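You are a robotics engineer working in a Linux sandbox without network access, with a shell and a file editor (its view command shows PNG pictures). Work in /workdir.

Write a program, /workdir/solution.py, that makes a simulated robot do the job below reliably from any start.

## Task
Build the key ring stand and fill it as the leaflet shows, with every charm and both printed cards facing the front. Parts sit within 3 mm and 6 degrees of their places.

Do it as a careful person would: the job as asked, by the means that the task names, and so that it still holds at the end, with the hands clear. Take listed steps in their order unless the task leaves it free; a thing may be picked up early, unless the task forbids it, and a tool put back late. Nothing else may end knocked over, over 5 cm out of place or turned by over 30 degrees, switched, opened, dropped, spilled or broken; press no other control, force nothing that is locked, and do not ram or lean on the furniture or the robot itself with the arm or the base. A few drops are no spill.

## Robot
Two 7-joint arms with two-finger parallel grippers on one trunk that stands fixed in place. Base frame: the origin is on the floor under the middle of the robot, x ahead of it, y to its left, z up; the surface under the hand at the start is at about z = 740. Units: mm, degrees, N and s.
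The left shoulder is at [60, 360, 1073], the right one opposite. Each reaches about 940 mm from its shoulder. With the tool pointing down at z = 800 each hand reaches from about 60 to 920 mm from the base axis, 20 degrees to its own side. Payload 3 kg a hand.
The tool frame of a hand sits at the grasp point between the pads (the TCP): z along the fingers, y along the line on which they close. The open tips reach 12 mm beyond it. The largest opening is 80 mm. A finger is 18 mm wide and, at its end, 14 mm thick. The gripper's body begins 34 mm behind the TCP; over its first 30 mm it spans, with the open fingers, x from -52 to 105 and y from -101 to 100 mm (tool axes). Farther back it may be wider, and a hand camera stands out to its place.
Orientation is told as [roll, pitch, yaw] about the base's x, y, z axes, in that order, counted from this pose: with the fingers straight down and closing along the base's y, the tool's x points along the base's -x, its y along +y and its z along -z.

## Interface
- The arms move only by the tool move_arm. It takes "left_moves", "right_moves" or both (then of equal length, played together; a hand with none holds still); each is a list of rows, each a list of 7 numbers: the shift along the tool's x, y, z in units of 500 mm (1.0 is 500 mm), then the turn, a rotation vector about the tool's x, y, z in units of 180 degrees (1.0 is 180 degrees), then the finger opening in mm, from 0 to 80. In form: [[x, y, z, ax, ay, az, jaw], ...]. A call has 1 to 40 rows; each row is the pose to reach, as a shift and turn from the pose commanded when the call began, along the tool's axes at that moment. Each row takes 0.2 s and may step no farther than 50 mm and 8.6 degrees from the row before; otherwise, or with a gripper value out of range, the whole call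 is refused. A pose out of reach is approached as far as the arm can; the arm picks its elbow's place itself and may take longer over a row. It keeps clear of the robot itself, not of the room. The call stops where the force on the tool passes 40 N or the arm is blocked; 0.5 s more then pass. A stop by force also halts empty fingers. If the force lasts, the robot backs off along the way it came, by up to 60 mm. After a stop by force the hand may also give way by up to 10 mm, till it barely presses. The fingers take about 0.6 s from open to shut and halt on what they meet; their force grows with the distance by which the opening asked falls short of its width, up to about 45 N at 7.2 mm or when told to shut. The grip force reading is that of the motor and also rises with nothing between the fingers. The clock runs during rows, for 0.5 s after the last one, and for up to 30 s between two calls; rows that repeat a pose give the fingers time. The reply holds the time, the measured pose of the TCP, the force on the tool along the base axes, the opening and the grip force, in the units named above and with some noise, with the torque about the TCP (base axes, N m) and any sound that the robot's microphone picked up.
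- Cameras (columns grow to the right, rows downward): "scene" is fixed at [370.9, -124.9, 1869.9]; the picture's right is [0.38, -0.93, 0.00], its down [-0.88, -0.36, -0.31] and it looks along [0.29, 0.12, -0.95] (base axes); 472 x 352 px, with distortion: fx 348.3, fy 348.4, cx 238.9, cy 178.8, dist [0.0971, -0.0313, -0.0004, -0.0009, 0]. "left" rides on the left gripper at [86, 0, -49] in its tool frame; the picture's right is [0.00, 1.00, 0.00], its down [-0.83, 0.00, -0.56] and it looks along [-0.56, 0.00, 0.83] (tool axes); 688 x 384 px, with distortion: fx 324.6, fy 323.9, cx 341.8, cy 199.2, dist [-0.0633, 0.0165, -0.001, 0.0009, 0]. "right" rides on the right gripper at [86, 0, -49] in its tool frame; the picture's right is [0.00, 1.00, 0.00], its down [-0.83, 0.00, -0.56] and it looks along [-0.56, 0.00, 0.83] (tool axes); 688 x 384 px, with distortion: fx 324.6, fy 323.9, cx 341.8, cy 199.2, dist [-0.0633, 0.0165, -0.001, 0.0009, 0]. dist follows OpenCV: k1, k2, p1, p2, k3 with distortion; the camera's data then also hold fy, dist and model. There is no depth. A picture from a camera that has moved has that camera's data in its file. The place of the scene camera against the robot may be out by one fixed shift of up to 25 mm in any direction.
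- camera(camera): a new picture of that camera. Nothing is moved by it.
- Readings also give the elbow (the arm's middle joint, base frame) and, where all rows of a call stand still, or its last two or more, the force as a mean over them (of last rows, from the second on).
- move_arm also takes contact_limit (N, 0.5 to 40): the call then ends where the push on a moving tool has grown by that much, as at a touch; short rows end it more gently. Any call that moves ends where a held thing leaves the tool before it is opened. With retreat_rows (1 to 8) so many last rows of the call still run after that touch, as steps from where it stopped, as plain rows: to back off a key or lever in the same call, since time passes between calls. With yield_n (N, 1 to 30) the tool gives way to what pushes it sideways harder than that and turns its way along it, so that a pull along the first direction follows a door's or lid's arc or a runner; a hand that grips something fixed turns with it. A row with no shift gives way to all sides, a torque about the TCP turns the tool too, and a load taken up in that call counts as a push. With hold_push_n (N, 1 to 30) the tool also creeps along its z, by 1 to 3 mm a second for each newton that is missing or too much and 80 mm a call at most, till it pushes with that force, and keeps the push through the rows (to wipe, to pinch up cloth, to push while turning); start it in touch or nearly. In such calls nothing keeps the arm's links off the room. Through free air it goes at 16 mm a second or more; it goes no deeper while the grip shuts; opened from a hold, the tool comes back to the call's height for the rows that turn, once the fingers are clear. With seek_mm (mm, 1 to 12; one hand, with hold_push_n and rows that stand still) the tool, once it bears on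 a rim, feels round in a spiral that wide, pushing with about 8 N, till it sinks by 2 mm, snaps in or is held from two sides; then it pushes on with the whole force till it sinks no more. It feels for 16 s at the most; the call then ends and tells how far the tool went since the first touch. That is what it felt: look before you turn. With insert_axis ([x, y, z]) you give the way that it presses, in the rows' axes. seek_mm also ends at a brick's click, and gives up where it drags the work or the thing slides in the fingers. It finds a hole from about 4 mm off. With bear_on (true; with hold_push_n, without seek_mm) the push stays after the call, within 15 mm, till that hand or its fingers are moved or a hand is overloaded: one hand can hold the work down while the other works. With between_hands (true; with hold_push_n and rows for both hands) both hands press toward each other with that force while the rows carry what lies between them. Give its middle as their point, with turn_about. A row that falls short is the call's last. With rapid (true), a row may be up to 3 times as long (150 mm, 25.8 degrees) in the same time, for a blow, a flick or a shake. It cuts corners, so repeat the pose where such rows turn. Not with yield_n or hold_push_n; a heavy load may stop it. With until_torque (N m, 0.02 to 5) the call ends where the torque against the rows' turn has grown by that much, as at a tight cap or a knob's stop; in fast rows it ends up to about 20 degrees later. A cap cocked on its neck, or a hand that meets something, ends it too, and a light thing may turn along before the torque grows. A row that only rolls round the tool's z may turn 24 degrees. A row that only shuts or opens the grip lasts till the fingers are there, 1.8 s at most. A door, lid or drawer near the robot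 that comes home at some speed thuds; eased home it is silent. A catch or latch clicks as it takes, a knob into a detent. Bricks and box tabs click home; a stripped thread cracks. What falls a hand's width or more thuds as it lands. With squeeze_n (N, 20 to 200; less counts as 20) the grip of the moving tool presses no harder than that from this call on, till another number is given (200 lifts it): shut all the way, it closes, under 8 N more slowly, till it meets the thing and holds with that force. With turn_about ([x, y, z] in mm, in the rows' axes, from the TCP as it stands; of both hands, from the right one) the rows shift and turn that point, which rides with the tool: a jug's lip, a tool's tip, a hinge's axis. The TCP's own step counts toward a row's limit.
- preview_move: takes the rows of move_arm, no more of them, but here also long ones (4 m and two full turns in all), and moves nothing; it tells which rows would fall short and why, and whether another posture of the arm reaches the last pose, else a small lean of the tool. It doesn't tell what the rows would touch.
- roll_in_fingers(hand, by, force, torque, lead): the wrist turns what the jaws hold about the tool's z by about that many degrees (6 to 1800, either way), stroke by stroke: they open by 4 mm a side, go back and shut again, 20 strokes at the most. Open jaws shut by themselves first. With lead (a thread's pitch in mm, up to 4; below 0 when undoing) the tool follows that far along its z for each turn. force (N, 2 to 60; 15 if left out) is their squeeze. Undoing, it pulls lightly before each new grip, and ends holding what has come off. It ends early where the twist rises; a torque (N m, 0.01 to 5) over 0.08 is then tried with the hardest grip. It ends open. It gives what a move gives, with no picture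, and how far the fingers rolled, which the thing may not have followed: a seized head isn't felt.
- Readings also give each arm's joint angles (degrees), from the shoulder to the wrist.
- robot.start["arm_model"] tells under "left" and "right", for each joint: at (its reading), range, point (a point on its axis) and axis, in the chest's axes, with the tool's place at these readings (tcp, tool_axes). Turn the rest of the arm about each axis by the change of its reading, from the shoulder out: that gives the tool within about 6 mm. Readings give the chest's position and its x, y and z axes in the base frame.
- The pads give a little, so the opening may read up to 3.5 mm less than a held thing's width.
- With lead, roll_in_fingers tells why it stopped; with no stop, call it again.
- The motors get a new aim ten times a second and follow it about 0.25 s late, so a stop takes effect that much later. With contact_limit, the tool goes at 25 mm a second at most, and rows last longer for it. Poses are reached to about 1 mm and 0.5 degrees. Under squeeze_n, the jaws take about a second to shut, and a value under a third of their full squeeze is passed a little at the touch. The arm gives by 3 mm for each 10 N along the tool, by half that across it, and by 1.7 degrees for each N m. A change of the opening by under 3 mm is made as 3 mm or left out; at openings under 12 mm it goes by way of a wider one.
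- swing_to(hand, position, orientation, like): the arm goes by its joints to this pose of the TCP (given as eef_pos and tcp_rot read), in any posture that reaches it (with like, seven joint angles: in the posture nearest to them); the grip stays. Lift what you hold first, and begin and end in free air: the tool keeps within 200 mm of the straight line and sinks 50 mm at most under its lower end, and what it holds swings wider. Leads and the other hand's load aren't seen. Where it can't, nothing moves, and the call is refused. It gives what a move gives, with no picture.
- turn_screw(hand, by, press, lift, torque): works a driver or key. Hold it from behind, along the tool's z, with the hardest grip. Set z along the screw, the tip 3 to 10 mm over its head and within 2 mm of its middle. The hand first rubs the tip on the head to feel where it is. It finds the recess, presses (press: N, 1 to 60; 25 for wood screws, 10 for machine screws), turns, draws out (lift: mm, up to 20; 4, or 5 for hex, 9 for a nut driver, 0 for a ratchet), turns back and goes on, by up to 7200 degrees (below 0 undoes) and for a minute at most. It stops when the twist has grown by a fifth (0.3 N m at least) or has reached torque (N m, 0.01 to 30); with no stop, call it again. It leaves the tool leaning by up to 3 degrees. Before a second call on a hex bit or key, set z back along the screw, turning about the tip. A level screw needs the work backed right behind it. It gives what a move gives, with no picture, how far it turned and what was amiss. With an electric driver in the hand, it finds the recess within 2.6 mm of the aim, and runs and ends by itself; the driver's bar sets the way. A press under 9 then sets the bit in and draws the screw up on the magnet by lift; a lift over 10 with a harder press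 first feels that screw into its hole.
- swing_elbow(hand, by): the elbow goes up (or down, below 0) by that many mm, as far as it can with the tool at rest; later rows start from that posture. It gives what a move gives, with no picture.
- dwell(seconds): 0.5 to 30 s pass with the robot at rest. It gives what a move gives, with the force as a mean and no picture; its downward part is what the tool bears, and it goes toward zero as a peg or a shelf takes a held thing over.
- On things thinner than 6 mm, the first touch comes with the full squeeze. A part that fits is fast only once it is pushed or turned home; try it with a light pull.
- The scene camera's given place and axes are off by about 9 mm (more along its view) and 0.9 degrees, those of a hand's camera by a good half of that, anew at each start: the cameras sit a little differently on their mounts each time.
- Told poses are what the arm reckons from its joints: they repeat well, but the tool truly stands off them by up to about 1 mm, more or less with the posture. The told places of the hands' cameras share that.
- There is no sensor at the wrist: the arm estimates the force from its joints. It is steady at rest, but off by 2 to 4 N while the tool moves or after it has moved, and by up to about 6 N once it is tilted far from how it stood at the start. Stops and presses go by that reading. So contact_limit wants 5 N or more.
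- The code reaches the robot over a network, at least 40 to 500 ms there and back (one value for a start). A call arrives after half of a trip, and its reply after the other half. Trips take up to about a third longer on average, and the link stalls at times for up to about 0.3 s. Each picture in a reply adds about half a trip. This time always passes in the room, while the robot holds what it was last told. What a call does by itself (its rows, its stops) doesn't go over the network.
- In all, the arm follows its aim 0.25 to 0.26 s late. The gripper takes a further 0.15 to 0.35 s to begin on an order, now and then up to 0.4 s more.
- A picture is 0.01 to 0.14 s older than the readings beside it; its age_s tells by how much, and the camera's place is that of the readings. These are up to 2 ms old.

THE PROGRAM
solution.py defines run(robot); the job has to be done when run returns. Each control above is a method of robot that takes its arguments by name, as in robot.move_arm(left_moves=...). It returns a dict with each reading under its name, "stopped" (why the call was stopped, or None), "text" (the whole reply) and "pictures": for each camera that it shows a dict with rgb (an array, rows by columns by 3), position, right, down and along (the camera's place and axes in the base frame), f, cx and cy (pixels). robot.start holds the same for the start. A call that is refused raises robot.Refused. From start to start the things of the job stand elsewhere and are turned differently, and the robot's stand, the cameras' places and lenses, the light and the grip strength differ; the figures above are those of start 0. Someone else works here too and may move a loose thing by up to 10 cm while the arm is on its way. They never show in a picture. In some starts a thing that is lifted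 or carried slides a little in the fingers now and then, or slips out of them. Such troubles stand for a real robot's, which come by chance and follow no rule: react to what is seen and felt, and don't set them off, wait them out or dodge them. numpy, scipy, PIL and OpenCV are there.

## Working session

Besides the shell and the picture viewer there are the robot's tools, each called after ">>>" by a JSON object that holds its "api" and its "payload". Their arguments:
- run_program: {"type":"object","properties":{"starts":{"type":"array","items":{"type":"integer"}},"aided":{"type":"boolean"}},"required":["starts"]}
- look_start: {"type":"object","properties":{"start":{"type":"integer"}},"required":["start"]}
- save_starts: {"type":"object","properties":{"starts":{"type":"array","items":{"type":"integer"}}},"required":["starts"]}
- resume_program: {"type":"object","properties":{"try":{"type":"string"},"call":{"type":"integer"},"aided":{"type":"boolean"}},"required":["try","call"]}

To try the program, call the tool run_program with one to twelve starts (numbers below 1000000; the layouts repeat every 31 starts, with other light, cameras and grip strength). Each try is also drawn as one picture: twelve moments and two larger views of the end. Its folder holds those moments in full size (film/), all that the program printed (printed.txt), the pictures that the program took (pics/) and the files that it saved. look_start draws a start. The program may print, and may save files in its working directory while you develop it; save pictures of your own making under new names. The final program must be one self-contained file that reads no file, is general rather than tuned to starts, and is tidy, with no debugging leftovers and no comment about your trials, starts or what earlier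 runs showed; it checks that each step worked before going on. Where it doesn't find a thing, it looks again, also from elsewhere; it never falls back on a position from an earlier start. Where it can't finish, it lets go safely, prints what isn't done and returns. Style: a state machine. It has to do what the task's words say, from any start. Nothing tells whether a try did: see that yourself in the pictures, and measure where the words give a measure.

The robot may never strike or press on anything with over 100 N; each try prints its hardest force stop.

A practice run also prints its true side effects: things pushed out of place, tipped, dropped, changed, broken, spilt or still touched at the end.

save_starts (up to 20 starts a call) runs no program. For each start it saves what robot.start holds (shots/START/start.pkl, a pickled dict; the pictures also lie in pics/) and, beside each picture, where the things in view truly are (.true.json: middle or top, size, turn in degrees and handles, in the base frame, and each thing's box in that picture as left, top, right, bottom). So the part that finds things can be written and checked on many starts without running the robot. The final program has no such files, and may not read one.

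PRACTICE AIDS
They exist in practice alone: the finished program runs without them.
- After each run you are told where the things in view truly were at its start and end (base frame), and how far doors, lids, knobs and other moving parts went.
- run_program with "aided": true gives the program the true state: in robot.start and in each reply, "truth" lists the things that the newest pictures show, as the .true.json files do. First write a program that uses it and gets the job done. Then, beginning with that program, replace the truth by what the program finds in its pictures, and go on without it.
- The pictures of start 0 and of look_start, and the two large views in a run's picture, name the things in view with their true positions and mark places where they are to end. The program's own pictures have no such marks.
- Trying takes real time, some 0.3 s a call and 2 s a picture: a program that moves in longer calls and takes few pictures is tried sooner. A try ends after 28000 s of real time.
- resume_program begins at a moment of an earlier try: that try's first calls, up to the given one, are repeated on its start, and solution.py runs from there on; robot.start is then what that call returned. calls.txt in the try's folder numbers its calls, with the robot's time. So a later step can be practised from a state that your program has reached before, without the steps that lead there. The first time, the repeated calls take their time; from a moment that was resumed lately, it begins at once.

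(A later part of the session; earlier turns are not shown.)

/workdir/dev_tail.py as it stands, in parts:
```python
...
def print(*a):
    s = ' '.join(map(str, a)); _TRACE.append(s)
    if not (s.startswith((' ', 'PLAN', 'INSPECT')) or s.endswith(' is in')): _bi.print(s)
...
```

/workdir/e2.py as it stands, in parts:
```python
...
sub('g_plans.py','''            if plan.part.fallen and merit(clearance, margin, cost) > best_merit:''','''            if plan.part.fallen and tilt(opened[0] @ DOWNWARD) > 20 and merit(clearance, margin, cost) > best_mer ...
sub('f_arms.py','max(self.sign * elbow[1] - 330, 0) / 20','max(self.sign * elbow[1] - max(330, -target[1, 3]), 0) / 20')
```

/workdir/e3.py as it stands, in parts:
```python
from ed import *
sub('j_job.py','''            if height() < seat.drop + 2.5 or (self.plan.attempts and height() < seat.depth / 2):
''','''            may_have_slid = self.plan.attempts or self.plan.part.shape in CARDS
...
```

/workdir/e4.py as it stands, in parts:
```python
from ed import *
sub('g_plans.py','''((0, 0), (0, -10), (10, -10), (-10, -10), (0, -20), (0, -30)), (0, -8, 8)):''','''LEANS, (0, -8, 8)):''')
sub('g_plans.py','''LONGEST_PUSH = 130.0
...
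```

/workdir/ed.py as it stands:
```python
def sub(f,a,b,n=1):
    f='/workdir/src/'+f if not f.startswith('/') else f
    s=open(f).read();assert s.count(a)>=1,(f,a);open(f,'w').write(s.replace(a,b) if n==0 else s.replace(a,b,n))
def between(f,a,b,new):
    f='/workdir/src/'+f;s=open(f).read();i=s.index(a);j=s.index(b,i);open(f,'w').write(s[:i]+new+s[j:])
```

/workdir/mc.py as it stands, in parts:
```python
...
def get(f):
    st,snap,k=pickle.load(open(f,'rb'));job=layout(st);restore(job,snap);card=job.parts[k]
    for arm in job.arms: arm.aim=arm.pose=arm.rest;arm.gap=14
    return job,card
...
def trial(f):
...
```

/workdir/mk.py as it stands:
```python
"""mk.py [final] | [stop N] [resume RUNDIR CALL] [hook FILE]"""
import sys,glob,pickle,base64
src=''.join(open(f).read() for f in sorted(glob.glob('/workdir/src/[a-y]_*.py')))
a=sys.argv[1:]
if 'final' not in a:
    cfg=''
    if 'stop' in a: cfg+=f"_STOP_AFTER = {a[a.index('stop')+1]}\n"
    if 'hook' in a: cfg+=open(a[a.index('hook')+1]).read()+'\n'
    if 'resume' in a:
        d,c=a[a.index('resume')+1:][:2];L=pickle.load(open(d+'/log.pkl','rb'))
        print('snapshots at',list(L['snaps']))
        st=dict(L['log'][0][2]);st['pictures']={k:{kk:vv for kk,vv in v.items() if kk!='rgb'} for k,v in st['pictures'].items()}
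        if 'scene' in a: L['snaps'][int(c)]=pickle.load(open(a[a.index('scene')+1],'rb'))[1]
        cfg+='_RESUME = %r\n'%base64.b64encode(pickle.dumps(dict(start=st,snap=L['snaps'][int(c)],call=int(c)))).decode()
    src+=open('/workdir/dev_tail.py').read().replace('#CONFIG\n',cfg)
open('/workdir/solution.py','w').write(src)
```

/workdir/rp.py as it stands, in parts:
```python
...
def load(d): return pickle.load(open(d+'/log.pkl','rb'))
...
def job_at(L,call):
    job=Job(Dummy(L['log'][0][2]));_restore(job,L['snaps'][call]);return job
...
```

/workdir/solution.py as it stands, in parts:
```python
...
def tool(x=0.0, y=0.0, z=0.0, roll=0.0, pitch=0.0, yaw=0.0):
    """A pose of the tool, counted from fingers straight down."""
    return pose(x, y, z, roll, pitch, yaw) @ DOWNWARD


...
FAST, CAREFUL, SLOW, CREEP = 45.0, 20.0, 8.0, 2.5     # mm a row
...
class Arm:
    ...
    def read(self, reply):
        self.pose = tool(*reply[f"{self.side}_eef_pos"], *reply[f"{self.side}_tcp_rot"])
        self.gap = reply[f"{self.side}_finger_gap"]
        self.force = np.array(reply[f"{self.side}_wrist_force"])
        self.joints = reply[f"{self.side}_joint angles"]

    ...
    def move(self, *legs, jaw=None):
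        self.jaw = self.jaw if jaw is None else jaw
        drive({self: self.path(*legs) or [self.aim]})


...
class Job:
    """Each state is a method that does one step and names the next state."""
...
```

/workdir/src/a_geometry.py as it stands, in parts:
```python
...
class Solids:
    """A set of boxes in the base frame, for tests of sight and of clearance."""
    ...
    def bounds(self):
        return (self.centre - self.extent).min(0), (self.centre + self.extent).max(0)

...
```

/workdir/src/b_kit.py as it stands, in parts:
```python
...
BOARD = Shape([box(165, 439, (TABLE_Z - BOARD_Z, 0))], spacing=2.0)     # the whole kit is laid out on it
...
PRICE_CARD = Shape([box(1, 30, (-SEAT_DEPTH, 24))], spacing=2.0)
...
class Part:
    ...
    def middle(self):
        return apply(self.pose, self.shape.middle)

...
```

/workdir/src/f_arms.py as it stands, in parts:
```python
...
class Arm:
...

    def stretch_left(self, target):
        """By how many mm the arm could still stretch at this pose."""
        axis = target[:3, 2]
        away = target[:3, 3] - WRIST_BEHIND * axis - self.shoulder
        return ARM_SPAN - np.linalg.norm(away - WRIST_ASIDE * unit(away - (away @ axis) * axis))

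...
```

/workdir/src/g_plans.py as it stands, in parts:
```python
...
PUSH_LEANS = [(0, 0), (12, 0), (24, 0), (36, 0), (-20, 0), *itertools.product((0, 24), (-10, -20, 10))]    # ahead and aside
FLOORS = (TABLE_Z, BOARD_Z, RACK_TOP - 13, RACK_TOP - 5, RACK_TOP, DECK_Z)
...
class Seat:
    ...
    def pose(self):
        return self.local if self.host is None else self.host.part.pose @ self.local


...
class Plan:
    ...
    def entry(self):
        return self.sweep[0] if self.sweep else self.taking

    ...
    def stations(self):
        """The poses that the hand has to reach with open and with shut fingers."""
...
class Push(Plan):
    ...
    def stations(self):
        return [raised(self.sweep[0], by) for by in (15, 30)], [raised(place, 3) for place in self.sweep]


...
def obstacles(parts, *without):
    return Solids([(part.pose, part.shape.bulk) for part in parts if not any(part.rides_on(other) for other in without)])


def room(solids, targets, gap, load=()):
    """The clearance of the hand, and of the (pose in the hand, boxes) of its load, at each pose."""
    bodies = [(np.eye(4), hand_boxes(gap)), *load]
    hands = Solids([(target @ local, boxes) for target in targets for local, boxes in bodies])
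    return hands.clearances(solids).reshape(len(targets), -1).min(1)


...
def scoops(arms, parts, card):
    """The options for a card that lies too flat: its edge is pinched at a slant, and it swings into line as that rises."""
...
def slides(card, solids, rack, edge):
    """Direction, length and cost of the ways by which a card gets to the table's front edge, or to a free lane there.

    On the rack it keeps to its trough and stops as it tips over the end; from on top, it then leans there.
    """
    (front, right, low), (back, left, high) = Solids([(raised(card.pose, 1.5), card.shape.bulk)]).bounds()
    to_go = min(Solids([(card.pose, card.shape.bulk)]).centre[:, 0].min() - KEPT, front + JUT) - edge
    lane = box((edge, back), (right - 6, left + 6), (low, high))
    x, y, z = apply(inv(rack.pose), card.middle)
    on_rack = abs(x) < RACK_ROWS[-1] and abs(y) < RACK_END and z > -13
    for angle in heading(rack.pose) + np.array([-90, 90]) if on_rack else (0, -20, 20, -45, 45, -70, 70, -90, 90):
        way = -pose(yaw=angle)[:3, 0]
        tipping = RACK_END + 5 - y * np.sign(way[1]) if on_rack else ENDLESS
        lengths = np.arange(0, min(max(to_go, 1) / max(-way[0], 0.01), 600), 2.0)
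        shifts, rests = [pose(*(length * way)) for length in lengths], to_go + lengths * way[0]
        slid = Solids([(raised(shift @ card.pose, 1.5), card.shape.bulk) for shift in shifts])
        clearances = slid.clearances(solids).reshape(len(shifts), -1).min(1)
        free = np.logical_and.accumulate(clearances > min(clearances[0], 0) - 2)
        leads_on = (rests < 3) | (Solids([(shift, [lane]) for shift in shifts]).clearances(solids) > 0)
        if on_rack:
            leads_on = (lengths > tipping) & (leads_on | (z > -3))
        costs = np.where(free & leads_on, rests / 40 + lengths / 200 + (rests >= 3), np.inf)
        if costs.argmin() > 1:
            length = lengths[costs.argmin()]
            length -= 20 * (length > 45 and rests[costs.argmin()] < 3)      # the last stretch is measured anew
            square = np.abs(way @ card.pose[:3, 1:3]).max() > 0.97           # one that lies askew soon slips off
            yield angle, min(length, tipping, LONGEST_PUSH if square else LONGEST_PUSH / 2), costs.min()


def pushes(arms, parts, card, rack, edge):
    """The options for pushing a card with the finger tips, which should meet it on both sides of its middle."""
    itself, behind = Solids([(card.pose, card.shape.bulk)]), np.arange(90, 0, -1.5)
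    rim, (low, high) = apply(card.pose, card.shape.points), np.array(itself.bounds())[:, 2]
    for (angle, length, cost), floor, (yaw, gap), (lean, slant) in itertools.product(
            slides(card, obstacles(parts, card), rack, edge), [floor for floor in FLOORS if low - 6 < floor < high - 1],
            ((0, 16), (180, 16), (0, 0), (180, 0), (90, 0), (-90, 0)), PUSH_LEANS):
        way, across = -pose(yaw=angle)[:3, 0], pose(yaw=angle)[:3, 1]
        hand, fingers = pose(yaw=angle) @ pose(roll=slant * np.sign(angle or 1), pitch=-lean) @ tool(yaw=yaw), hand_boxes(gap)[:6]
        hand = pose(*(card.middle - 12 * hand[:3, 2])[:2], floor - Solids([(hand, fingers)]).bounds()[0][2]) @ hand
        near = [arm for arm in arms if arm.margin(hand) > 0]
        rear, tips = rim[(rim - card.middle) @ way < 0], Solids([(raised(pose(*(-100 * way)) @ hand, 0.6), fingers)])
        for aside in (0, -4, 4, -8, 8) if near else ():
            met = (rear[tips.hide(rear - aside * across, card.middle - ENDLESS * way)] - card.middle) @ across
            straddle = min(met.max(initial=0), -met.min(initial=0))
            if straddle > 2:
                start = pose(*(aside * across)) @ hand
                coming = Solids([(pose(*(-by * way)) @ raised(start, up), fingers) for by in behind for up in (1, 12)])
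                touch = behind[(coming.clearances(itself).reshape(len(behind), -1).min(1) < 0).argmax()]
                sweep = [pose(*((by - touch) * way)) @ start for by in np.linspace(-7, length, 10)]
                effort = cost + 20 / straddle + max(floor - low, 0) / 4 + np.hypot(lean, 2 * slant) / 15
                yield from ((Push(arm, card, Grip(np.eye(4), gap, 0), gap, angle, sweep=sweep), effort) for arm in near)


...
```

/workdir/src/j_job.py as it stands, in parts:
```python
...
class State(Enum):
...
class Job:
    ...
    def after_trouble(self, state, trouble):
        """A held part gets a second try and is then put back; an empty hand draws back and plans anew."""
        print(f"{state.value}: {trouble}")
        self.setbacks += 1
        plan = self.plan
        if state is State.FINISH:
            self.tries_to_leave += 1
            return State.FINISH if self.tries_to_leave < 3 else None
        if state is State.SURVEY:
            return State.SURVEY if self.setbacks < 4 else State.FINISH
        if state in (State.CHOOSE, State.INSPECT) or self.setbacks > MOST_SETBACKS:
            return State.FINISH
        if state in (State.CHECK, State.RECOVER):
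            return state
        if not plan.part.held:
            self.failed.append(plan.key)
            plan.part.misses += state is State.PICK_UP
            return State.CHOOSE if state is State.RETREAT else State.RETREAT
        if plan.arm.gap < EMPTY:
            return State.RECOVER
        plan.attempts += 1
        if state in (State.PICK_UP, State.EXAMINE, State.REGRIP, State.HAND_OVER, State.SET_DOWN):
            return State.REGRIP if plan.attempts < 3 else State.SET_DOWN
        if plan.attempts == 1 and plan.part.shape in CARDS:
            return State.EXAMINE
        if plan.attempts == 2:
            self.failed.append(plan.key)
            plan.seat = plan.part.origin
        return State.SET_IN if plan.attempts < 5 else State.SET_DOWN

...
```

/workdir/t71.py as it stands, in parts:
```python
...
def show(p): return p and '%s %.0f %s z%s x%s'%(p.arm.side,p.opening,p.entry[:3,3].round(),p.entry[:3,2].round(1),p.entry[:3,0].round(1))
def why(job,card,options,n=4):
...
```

```bash
cd /workdir && cat > t82.py <<'E'
from t71 import *
from rp import *
L=load('runs/045_start9')
for c in (848,908):
    job=job_at(L,c);card=[p for p in job.parts if p.shape is PRICE_CARD][0]
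    print(c,card.middle.round(),'edge',job.table.pose[0,3].round(1),'board front',Solids([(job.board.pose,BOARD.boxes)]).bounds()[0].round(1),'pushes',job.pushes,'base',job.base.pose[:3,3].round())
    print('  ways',[(round(a),round(l),float(round(c,1))) for a,l,c in slides(card,obstacles(job.parts,card),job.rack,job.table.pose[0,3])])
    t=time.time();why(job,card,pushes(job.arms,job.parts,card,job.rack,job.table.pose[0,3]));print('  %.0fs'%(time.time()-t))
    why(job,card,scoops(job.arms,job.parts,card))
E
python t82.py; cat h3.py; cat dryall.sh
```

```text
848 [537. 119. 748.] edge 505.2 board front [ 544.9 -468.9  739.2] pushes 10 base [ 630. -176.  770.]
  ways [(0, 22, 0.1), (-20, 24, 0.1), (20, 24, 0.1), (-45, 32, 0.2), (45, 32, 0.2), (-70, 48, 0.3), (70, 48, 0.3), (-90, 130, 3.2)]
  7986 options
  room 9.6 at 11 margin 271 left 16 [565. 147. 770.] z[ 0.4  0.4 -0.8] x[0.6 0.6 0.6] [-28. -28.] []
  room 9.6 at 11 margin 165 right 16 [565. 147. 770.] z[ 0.4  0.4 -0.8] x[0.6 0.6 0.6] [-28. -28.] []
  room 9.6 at 11 margin 264 left 0 [569. 139. 770.] z[ 0.4  0.4 -0.8] x[0.6 0.6 0.6] [-28. -28.] []
  room 9.6 at 11 margin 167 right 0 [569. 139. 770.] z[ 0.4  0.4 -0.8] x[0.6 0.6 0.6] [-28. -28.] []
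  57s
  0 options
908 [526. 112. 742.] edge 505.0 board front [ 544.8 -467.4  739.2] pushes 13 base [ 630. -175.  769.]
  ways [(0, 12, 0.1), (-20, 12, 0.1), (20, 12, 0.1), (-45, 16, 0.1), (45, 16, 0.1), (-70, 34, 0.2), (70, 34, 0.2)]
  1647 options
  room -1.3 at 2 margin 186 left 0 [534.  77. 756.] z[-0.1  0.3 -0.9] x[-0.9 -0.3  0. ] [-14.  39.] [('board', 0)]
  room -1.3 at 2 margin 157 right 0 [534.  77. 756.] z[-0.1  0.3 -0.9] x[-0.9 -0.3  0. ] [-14.  39.] [('board', 0)]
  room -1.3 at 2 margin 186 left 0 [534.  77. 756.] z[-0.1  0.3 -0.9] x[0.9 0.3 0. ] [-14.  39.] [('board', 3)]
  room -1.3 at 2 margin 157 right 0 [534.  77. 756.] z[-0.1  0.3 -0.9] x[0.9 0.3 0. ] [-14.  39.] [('board', 3)]
  11s
  0 options
def _drop(job, R, rng):
    """practice only: opens the fingers where the carried card is over the gap between rack and stand"""
    arm, seat, part = job.plan.arm, job.plan.seat, job.plan.part
    goal = raised(seat.pose @ inv(arm.grasp.local @ part.local), seat.depth + HOVER)
    path = arm.path(*[(g, min(s, 25)) for g, s in plan_route(arm, job.parts, goal, arm.gap)])
    y = job.rack.pose[1, 3] - RACK_END + rng.uniform(-10, 25)
    row = next(k for k, t in enumerate(path) if t[1, 3] < y)
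    arm.move(*((t, 25) for t in path[:row])); arm.move(jaw=float(job.plan.opening))
    arm.move(jaw=0)
    print('DROPPED', part.name, 'row', row, 'at', arm.pose[:3, 3].round())
    raise Stopped('artificial drop')
def _HOOK(job, R):
    rng = np.random.default_rng(5 + int(R.start['left_eef_pos'][0] * 10))
    inner = job.set_in; dropped = []; colours = rng.choice(['red', 'blue'], 1).tolist() + rng.choice(['white', 'yellow'], 1).tolist()
    def set_in():
        part = job.plan.part
        last = part.shape is KEY_RING and part.origin.host.part is job.rack and not any(p.name == part.name for p in job.family(job.rack))
        if part in dropped or not (part.shape is PRICE_CARD or (last and part.name in colours)): return inner()
        dropped.append(part)
        _drop(job, R, rng)
    job.set_in = set_in
MOST_SETBACKS=40;MOST_PUSHES=40;MOST_FAILURES=60;MOST_DRAGS=20
export OMP_NUM_THREADS=1 OPENBLAS_NUM_THREADS=1 Q=1; seq 0 30 | xargs -P 2 -I{} sh -c 'echo {} $(python t15.py {} 2>&1 | grep -E "TROUBLE|ops|Error" | head -2)' | sort -n | cut -c1-110 | awk '{printf "%s | ", $0} END {print ""}' | sed 's/worst room.margin//g'
```

```bash
cd /workdir && python - <<'E'
from ed import *
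between('g_plans.py','    for (angle, length, cost), floor, (yaw, gap), (lean, slant) in itertools.product(','        way, across =','''    for (angle, length, cost), floor, (yaw, gap), (lean, slant) in itertools.product(
            slides(card, obstacles(parts, card), rack, edge), [floor for floor in FLOORS if low - 6 < floor < high - 1],
            ((0, 16), (180, 16), (0, 0), (180, 0), (90, 0), (-90, 0), (None, 0)), PUSH_LEANS):
        yaw = -angle if yaw is None else yaw       # square to the table instead of to the way
''')
sub('g_plans.py','effort = cost + 20 / straddle + max(floor - low, 0) / 4 + np.hypot(lean, 2 * slant) / 15','effort = cost + 20 / straddle + max(floor - low, 0) / 4 + 12 / (high - floor) + np.hypot(lean, 2 * slant) / 15')
E
python mk.py; cat > t83.py <<'E'
from t71 import *
from rp import *
L=load('runs/045_start9')
for c in map(int,sys.argv[1:]):
    job=job_at(L,c);card=[p for p in job.parts if p.shape is PRICE_CARD][0];job.pushes=0
    pickle.dump((9,snapshot(job),job.parts.index(card)),open('mc/strip%d.pkl'%c,'wb'))
    trial('mc/strip%d.pkl'%c)
E
export OMP_NUM_THREADS=1 OPENBLAS_NUM_THREADS=1; (python t83.py 908 & python t83.py 828; wait) 2>&1 | cut -c1-400
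```

```text
strip908 NONE price card [-184, 140, -7] n[-0.1, -0.0, -1.0] wait [-184, 140, -7] n[-0.1, -0.0, -1.0] 17s
strip828 ok price card [-171, 150, 1] n[0.4, 0.0, -0.9] push[-31, -11]>[-18, -7] scoop  83s
```

```bash
cd /workdir && cat > t84.py <<'E'
from t71 import *
job,card=get('mc/strip908.pkl')
opts=list(pushes(job.arms,job.parts,card,job.rack,job.table.pose[0,3]))
sol=obstacles(job.parts,card)
rows=[]
for p,c in opts:
    if p.arm.side=='left' and abs(p.turn)==70 and p.entry[2,2]<-.99:
        o,s=p.stations();r=room(sol,o+s,p.opening)
        rows.append((r.min().round(1),r.argmin(),p.turn,show(p),round(c,1)))
for r in sorted(rows,reverse=True)[:12]: print(r)
print(card.pose.round(2))
E
python t84.py
```

```text
(np.float64(0.4), np.int64(2), -70, 'left 0 [536.  61. 752.] z[ 0.  0. -1.] x[-1.  0.  0.]', np.float64(7.7))
(np.float64(-3.0), np.int64(0), 70, 'left 0 [536. 162. 752.] z[ 0.  0. -1.] x[-1. -0.  0.]', np.float64(8.8))
(np.float64(-3.8), np.int64(2), -70, 'left 0 [540.  61. 752.] z[ 0.  0. -1.] x[-1.  0.  0.]', np.float64(5.4))
(np.float64(-4.2), np.int64(0), 70, 'left 0 [540. 162. 752.] z[ 0.  0. -1.] x[-1. -0.  0.]', np.float64(5.4))
(np.float64(-5.8), np.int64(11), 70, 'left 16 [550. 154. 752.] z[ 0.  0. -1.] x[-0.3 -0.9  0. ]', np.float64(4.8))
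(np.float64(-5.8), np.int64(11), 70, 'left 16 [546. 153. 752.] z[ 0.  0. -1.] x[-0.3 -0.9  0. ]', np.float64(4.3))
(np.float64(-5.8), np.int64(11), 70, 'left 16 [542. 156. 752.] z[ 0.  0. -1.] x[-0.3 -0.9  0. ]', np.float64(4.3))
(np.float64(-5.8), np.int64(11), 70, 'left 0 [550. 155. 752.] z[ 0.  0. -1.] x[-0.3 -0.9  0. ]', np.float64(6.9))
(np.float64(-5.8), np.int64(11), -70, 'left 16 [550.  70. 752.] z[ 0.  0. -1.] x[-0.3  0.9  0. ]', np.float64(4.7))
(np.float64(-5.8), np.int64(9), 70, 'left 16 [539. 159. 752.] z[ 0.  0. -1.] x[0.3 0.9 0. ]', np.float64(4.3))
(np.float64(-5.8), np.int64(9), 70, 'left 16 [539. 159. 752.] z[ 0.  0. -1.] x[-0.3 -0.9  0. ]', np.float64(4.3))
(np.float64(-5.8), np.int64(9), 70, 'left 0 [553. 162. 752.] z[ 0.  0. -1.] x[-1. -0.  0.]', np.float64(8.8))
[[ -0.05   0.01   1.   520.17]
 [ -0.02   1.    -0.01 111.71]
 [ -1.    -0.02  -0.05 742.08]
 [  0.     0.     0.     1.  ]]
```

```bash
cd /workdir && sed -i 's/-45, 45, -70, 70, -90, 90)/-45, 45, -75, 75, -90, 90)/' src/g_plans.py && python mk.py && export OMP_NUM_THREADS=1 OPENBLAS_NUM_THREADS=1; python t83.py 908 2>&1 | cut -c1-400; sh dryall.sh
```

```text
strip908 ok price card [-184, 140, -7] n[-0.1, -0.0, -1.0] push[-9, 32]>[-3, 10] scoop  24s
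0 ops 25  [2.81 6.2 ] | 1 ops 26  [2.81 8.15] | 2 ops 26  [2.81 4.48] | 3 ops 27  [ 2.81 -100. ] | 4 ops 25  [2.81 6.08] | 5 ops 26  [ 2.81 12.3 ] | 6 ops 25  [2.81 5.9 ] | 7 ops 25  [2.81 6.12] | 8 ops 27  [ 2.81 -100. ] | 9 ops 25  [2.81 6.1 ] | 10 ops 25  [2.81 5.97] | 11 ops 25  [2.81 5.94] | 12 ops 26  [2.81 4.18] | 13 ops 27  [2.81 5.18] | 14 ops 25  [2.81 5.94] | 15 ops 25  [2.81 5.98] | 16 ops 26  [2.81 5.07] | 17 ops 27  [2.81 4.69] | 18 ops 27  [2.81 5.47] | 19 ops 27  [2.81 4.32] | 20 ops 25  [2.81 5.89] | 21 ops 25  [2.81 5.88] | 22 ops 25  [2.81 5.94] | 23 ops 25  [2.81 6.19] | 24 ops 25  [2.81 5.85] | 25 ops 27  [2.81 6.82] | 26 ops 25  [2.81 6. ] | 27 ops 25  [2.81 6.07] | 28 ops 25  [2.81 5.81] | 29 ops 25  [2.81 5.78] | 30 ops 25  [2.81 5.93] | 
```

```bash
cd /workdir && python t15.py 3 2>&1 | cut -c1-160 | head -14; python mk.py final; cat >> solution.py <<'E'


def run(robot):
    job = Job(robot)
    arm = job.left
    arm.move((tool(587, 200, 1000, yaw=-90), FAST))
    for by in (-40, 300, 300, -60, 300):
        try:
            r = robot.swing_elbow(hand="left", by=by)
            print(by, r["time"], r["left_eef_pos"], r["left_elbow"], r["left_joint angles"], r["stopped"], r["text"][:200].split("time")[0])
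        except robot.Refused as e:
            print(by, "refused", e)
    arm.read(r); arm.aim = arm.pose
    arm.move((tool(600, 100, 1000, yaw=-90), FAST))
    print(arm.joints)
E
```

```text
3
   right side -> right side [-2.  0. 40.  0.  0.] [n12 top1050 r9 m20] [n14 top857 r16 m20] 0.1s
  drag right base [ -2.   0.  40. -20.   0.] [n4 top839 r8 m26] 34 to [670. -50.] 0 clear -0 0.4s
   right post -> post [  0. -25. 168.   0.  90.] [n15 top987 r10 m33] [n19 top1030 r16 m24] 0.1s
   right side -> left side [-2.  0. 40.  0.  0.] [n19 top985 r9 m14] [n23 top1022 r12 m7] 0.2s
   right rail -> rail 1 [ 0.  0. -6.  0. 90.] [n20 top929 r12 m79] [n18 top946 r11 m126] 0.8s
   right rail -> rail 2 [   0. -104.   -6.    0.   90.] [n28 top871 r12 m165] [n35 top1004 r6 m146] 0.6s
   right rail -> rail 3 [   0. -104.   -6.    0.   90.] [n12 top859 r12 m169] [n14 top902 r9 m117] 0.3s
  drag left card rack [  0.   0.  52.   0. -90.] [n13 top1051 r17 m202] 4 to [717.5 220. ] 0 clear 1 0.1s
   left sign -> sign [ 0. 20. 40. 15. 90.] [n28 top874 r12 m36] [n16 top1031 r16 m-100] 0.1s
   left price card -> price card [  0.  15.  29.   0. -90.] [n33 top1032 r23 m4] [n20 top1011 r12 m6] 0.1s
   left white -> white key ring in row 1 [  0.   0.  52.   0. -90.] [n8 top874 r17 m152] [n13 top928 r16 m55] 0.1s
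   left red -> red key ring in row 1 [  0.   0.  52.   0. -90.] [n16 top910 r17 m56] [n14 top908 r11 m93] 0.2s
   left yellow -> yellow key ring in row 1 [  0.   0.  52.   0. -90.] [n13 top910 r17 m93] [n10 top928 r16 m155] 0.1s
```

>>> {"api": "run_program", "payload": {"starts": [9]}}

```text
start 9: the program ran to its end; ended at 12 s after 7 calls; force stops 0; side effects: none; picture: runs/046_start9/film.png
truly, at the start (base frame, mm): key ring stand base middle [735.0, -30.0, 759.0], turned -90.0 degrees; stepped side middle [795.0, -230.0, 802.0], turned -90.0 degrees; stepped side middle [795.0, -300.0, 802.0], turned -90.0 degrees; slotted rail middle [572.0, -325.0, 761.0], turned -90.0 degrees; slotted rail middle [629.0, -325.0, 761.0], turned -90.0 degrees; slotted rail middle [686.0, -295.0, 761.0], turned -94.0 degrees; carded pig key ring middle [659.0, 238.0, 791.0], turned -90.0 degrees; carded pig key ring middle [584.0, 302.0, 791.0], turned -90.0 degrees; carded pig key ring middle [734.0, 366.0, 791.0], turned -90.0 degrees; carded bear key ring middle [584.0, 174.0, 791.0], turned -90.0 degrees; carded bear key ring middle [734.0, 238.0, 791.0], turned -90.0 degrees; carded bear key ring middle [659.0, 366.0, 791.0], turned -90.0 degrees; carded cat key ring middle [584.0, 366.0, 791.0], turned -90.0 degrees; carded cat key ring middle [659.0, 174.0, 791.0], turned -90.0 degrees; carded cat key ring middle [734.0, 302.0, 791.0], turned -90.0 degrees; carded frog key ring middle [659.0, 302.0, 791.0], turned -90.0 degrees
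truly, at the end (base frame, mm): key ring stand base middle [735.0, -30.0, 759.0], turned -90.0 degrees; stepped side middle [795.0, -230.0, 802.0], turned -90.0 degrees; stepped side middle [795.0, -300.0, 802.0], turned -90.0 degrees; slotted rail middle [572.0, -325.0, 761.0], turned -90.0 degrees; slotted rail middle [629.0, -325.0, 761.0], turned -90.0 degrees; slotted rail middle [686.0, -295.0, 761.0], turned -94.0 degrees; carded pig key ring middle [659.0, 238.0, 791.0], turned -90.0 degrees; carded pig key ring middle [584.0, 302.0, 791.0], turned -90.0 degrees; carded pig key ring middle [734.0, 366.0, 791.0], turned -90.0 degrees; carded bear key ring middle [584.0, 174.0, 791.0], turned -90.0 degrees; carded bear key ring middle [734.0, 238.0, 791.0], turned -90.0 degrees; carded bear key ring middle [659.0, 366.0, 791.0], turned -90.0 degrees; carded cat key ring middle [584.0, 366.0, 791.0], turned -90.0 degrees; carded cat key ring middle [659.0, 174.0, 791.0], turned -90.0 degrees; carded cat key ring middle [734.0, 302.0, 791.0], turned -90.0 degrees; carded frog key ring middle [659.0, 302.0, 791.0], turned -90.0 degrees
-40 5.7 [586.9, 200.1, 999.8] [213.0, 462.1, 1342.8] [-60.0, 29.6, 82.8, 121.5, -34.8, 59.4, -48.8] None 
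300 7.1 [587.3, 199.7, 1000.1] [179.1, 367.0, 1377.0] [-39.3, 9.6, 57.5, 122.8, -10.2, 52.5, -65.8] None 
300 8.0 [587.3, 200.0, 1000.0] [179.1, 367.0, 1377.0] [-39.3, 9.6, 57.6, 122.9, -10.3, 52.5, -65.7] None 
-60 9.6 [587.3, 199.9, 1000.0] [229.1, 495.1, 1317.0] [-60.9, 38.4, 86.4, 120.3, -43.4, 64.7, -43.4] None 
300 10.9 [586.6, 199.5, 1000.0] [187.9, 395.1, 1371.2] [-51.3, 14.9, 70.6, 122.6, -17.5, 53.8, -60.6] None 
[-30.3, 25.2, 61.6, 111.3, -26.0, 59.0, -46.9]
```

```bash
cd /workdir && python - <<'E'
from ed import *
sub('f_arms.py','''    def stretch_left(self, target):''','''    def lift_elbow(self):
        """Takes an elbow that has sunk sideways up again, with the tool at rest."""
        with suppress(self.robot.Refused):
            self.read(self.robot.swing_elbow(hand=self.side, by=300))
            self.aim = self.pose

    def stretch_left(self, target):''')
sub('j_job.py','''        plan = self.plan
        if state is State.FINISH:''','''        plan = self.plan
        if "blocked" in str(trouble):
            for arm in self.arms:
                arm.lift_elbow()
        if state is State.FINISH:''')
E
head -30 src/a_geometry.py
```

```text
"""Builds the key ring stand and fills it in the order of the leaflet.

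The hand cameras are calibrated on the kit, and every part is measured by fitting its edges just
before it is taken and just before it is set in. Units: mm, degrees; poses are 4 x 4 matrices.
"""
import itertools
from dataclasses import dataclass, replace
from enum import Enum
from functools import cache, cached_property

import cv2
import numpy as np
from scipy.ndimage import gaussian_filter1d
from scipy.optimize import least_squares, linear_sum_assignment
from scipy.spatial import KDTree
from scipy.spatial.transform import Rotation


# ------------------------------------------------------------------------------------ geometry

def pose(x=0.0, y=0.0, z=0.0, roll=0.0, pitch=0.0, yaw=0.0):
    matrix = np.eye(4)
    matrix[:3, :3] = Rotation.from_euler("xyz", [roll, pitch, yaw], degrees=True).as_matrix()
    matrix[:3, 3] = x, y, z
    return matrix


def from_vector(vector):
    """The pose made of a shift and a rotation vector."""
    matrix = pose(*vector[:3])
```

```bash
cd /workdir && sed -i 's/^import itertools$/import itertools\nfrom contextlib import suppress/' src/a_geometry.py && python mk.py && python -c "import solution"
```

```text
(no output)
```

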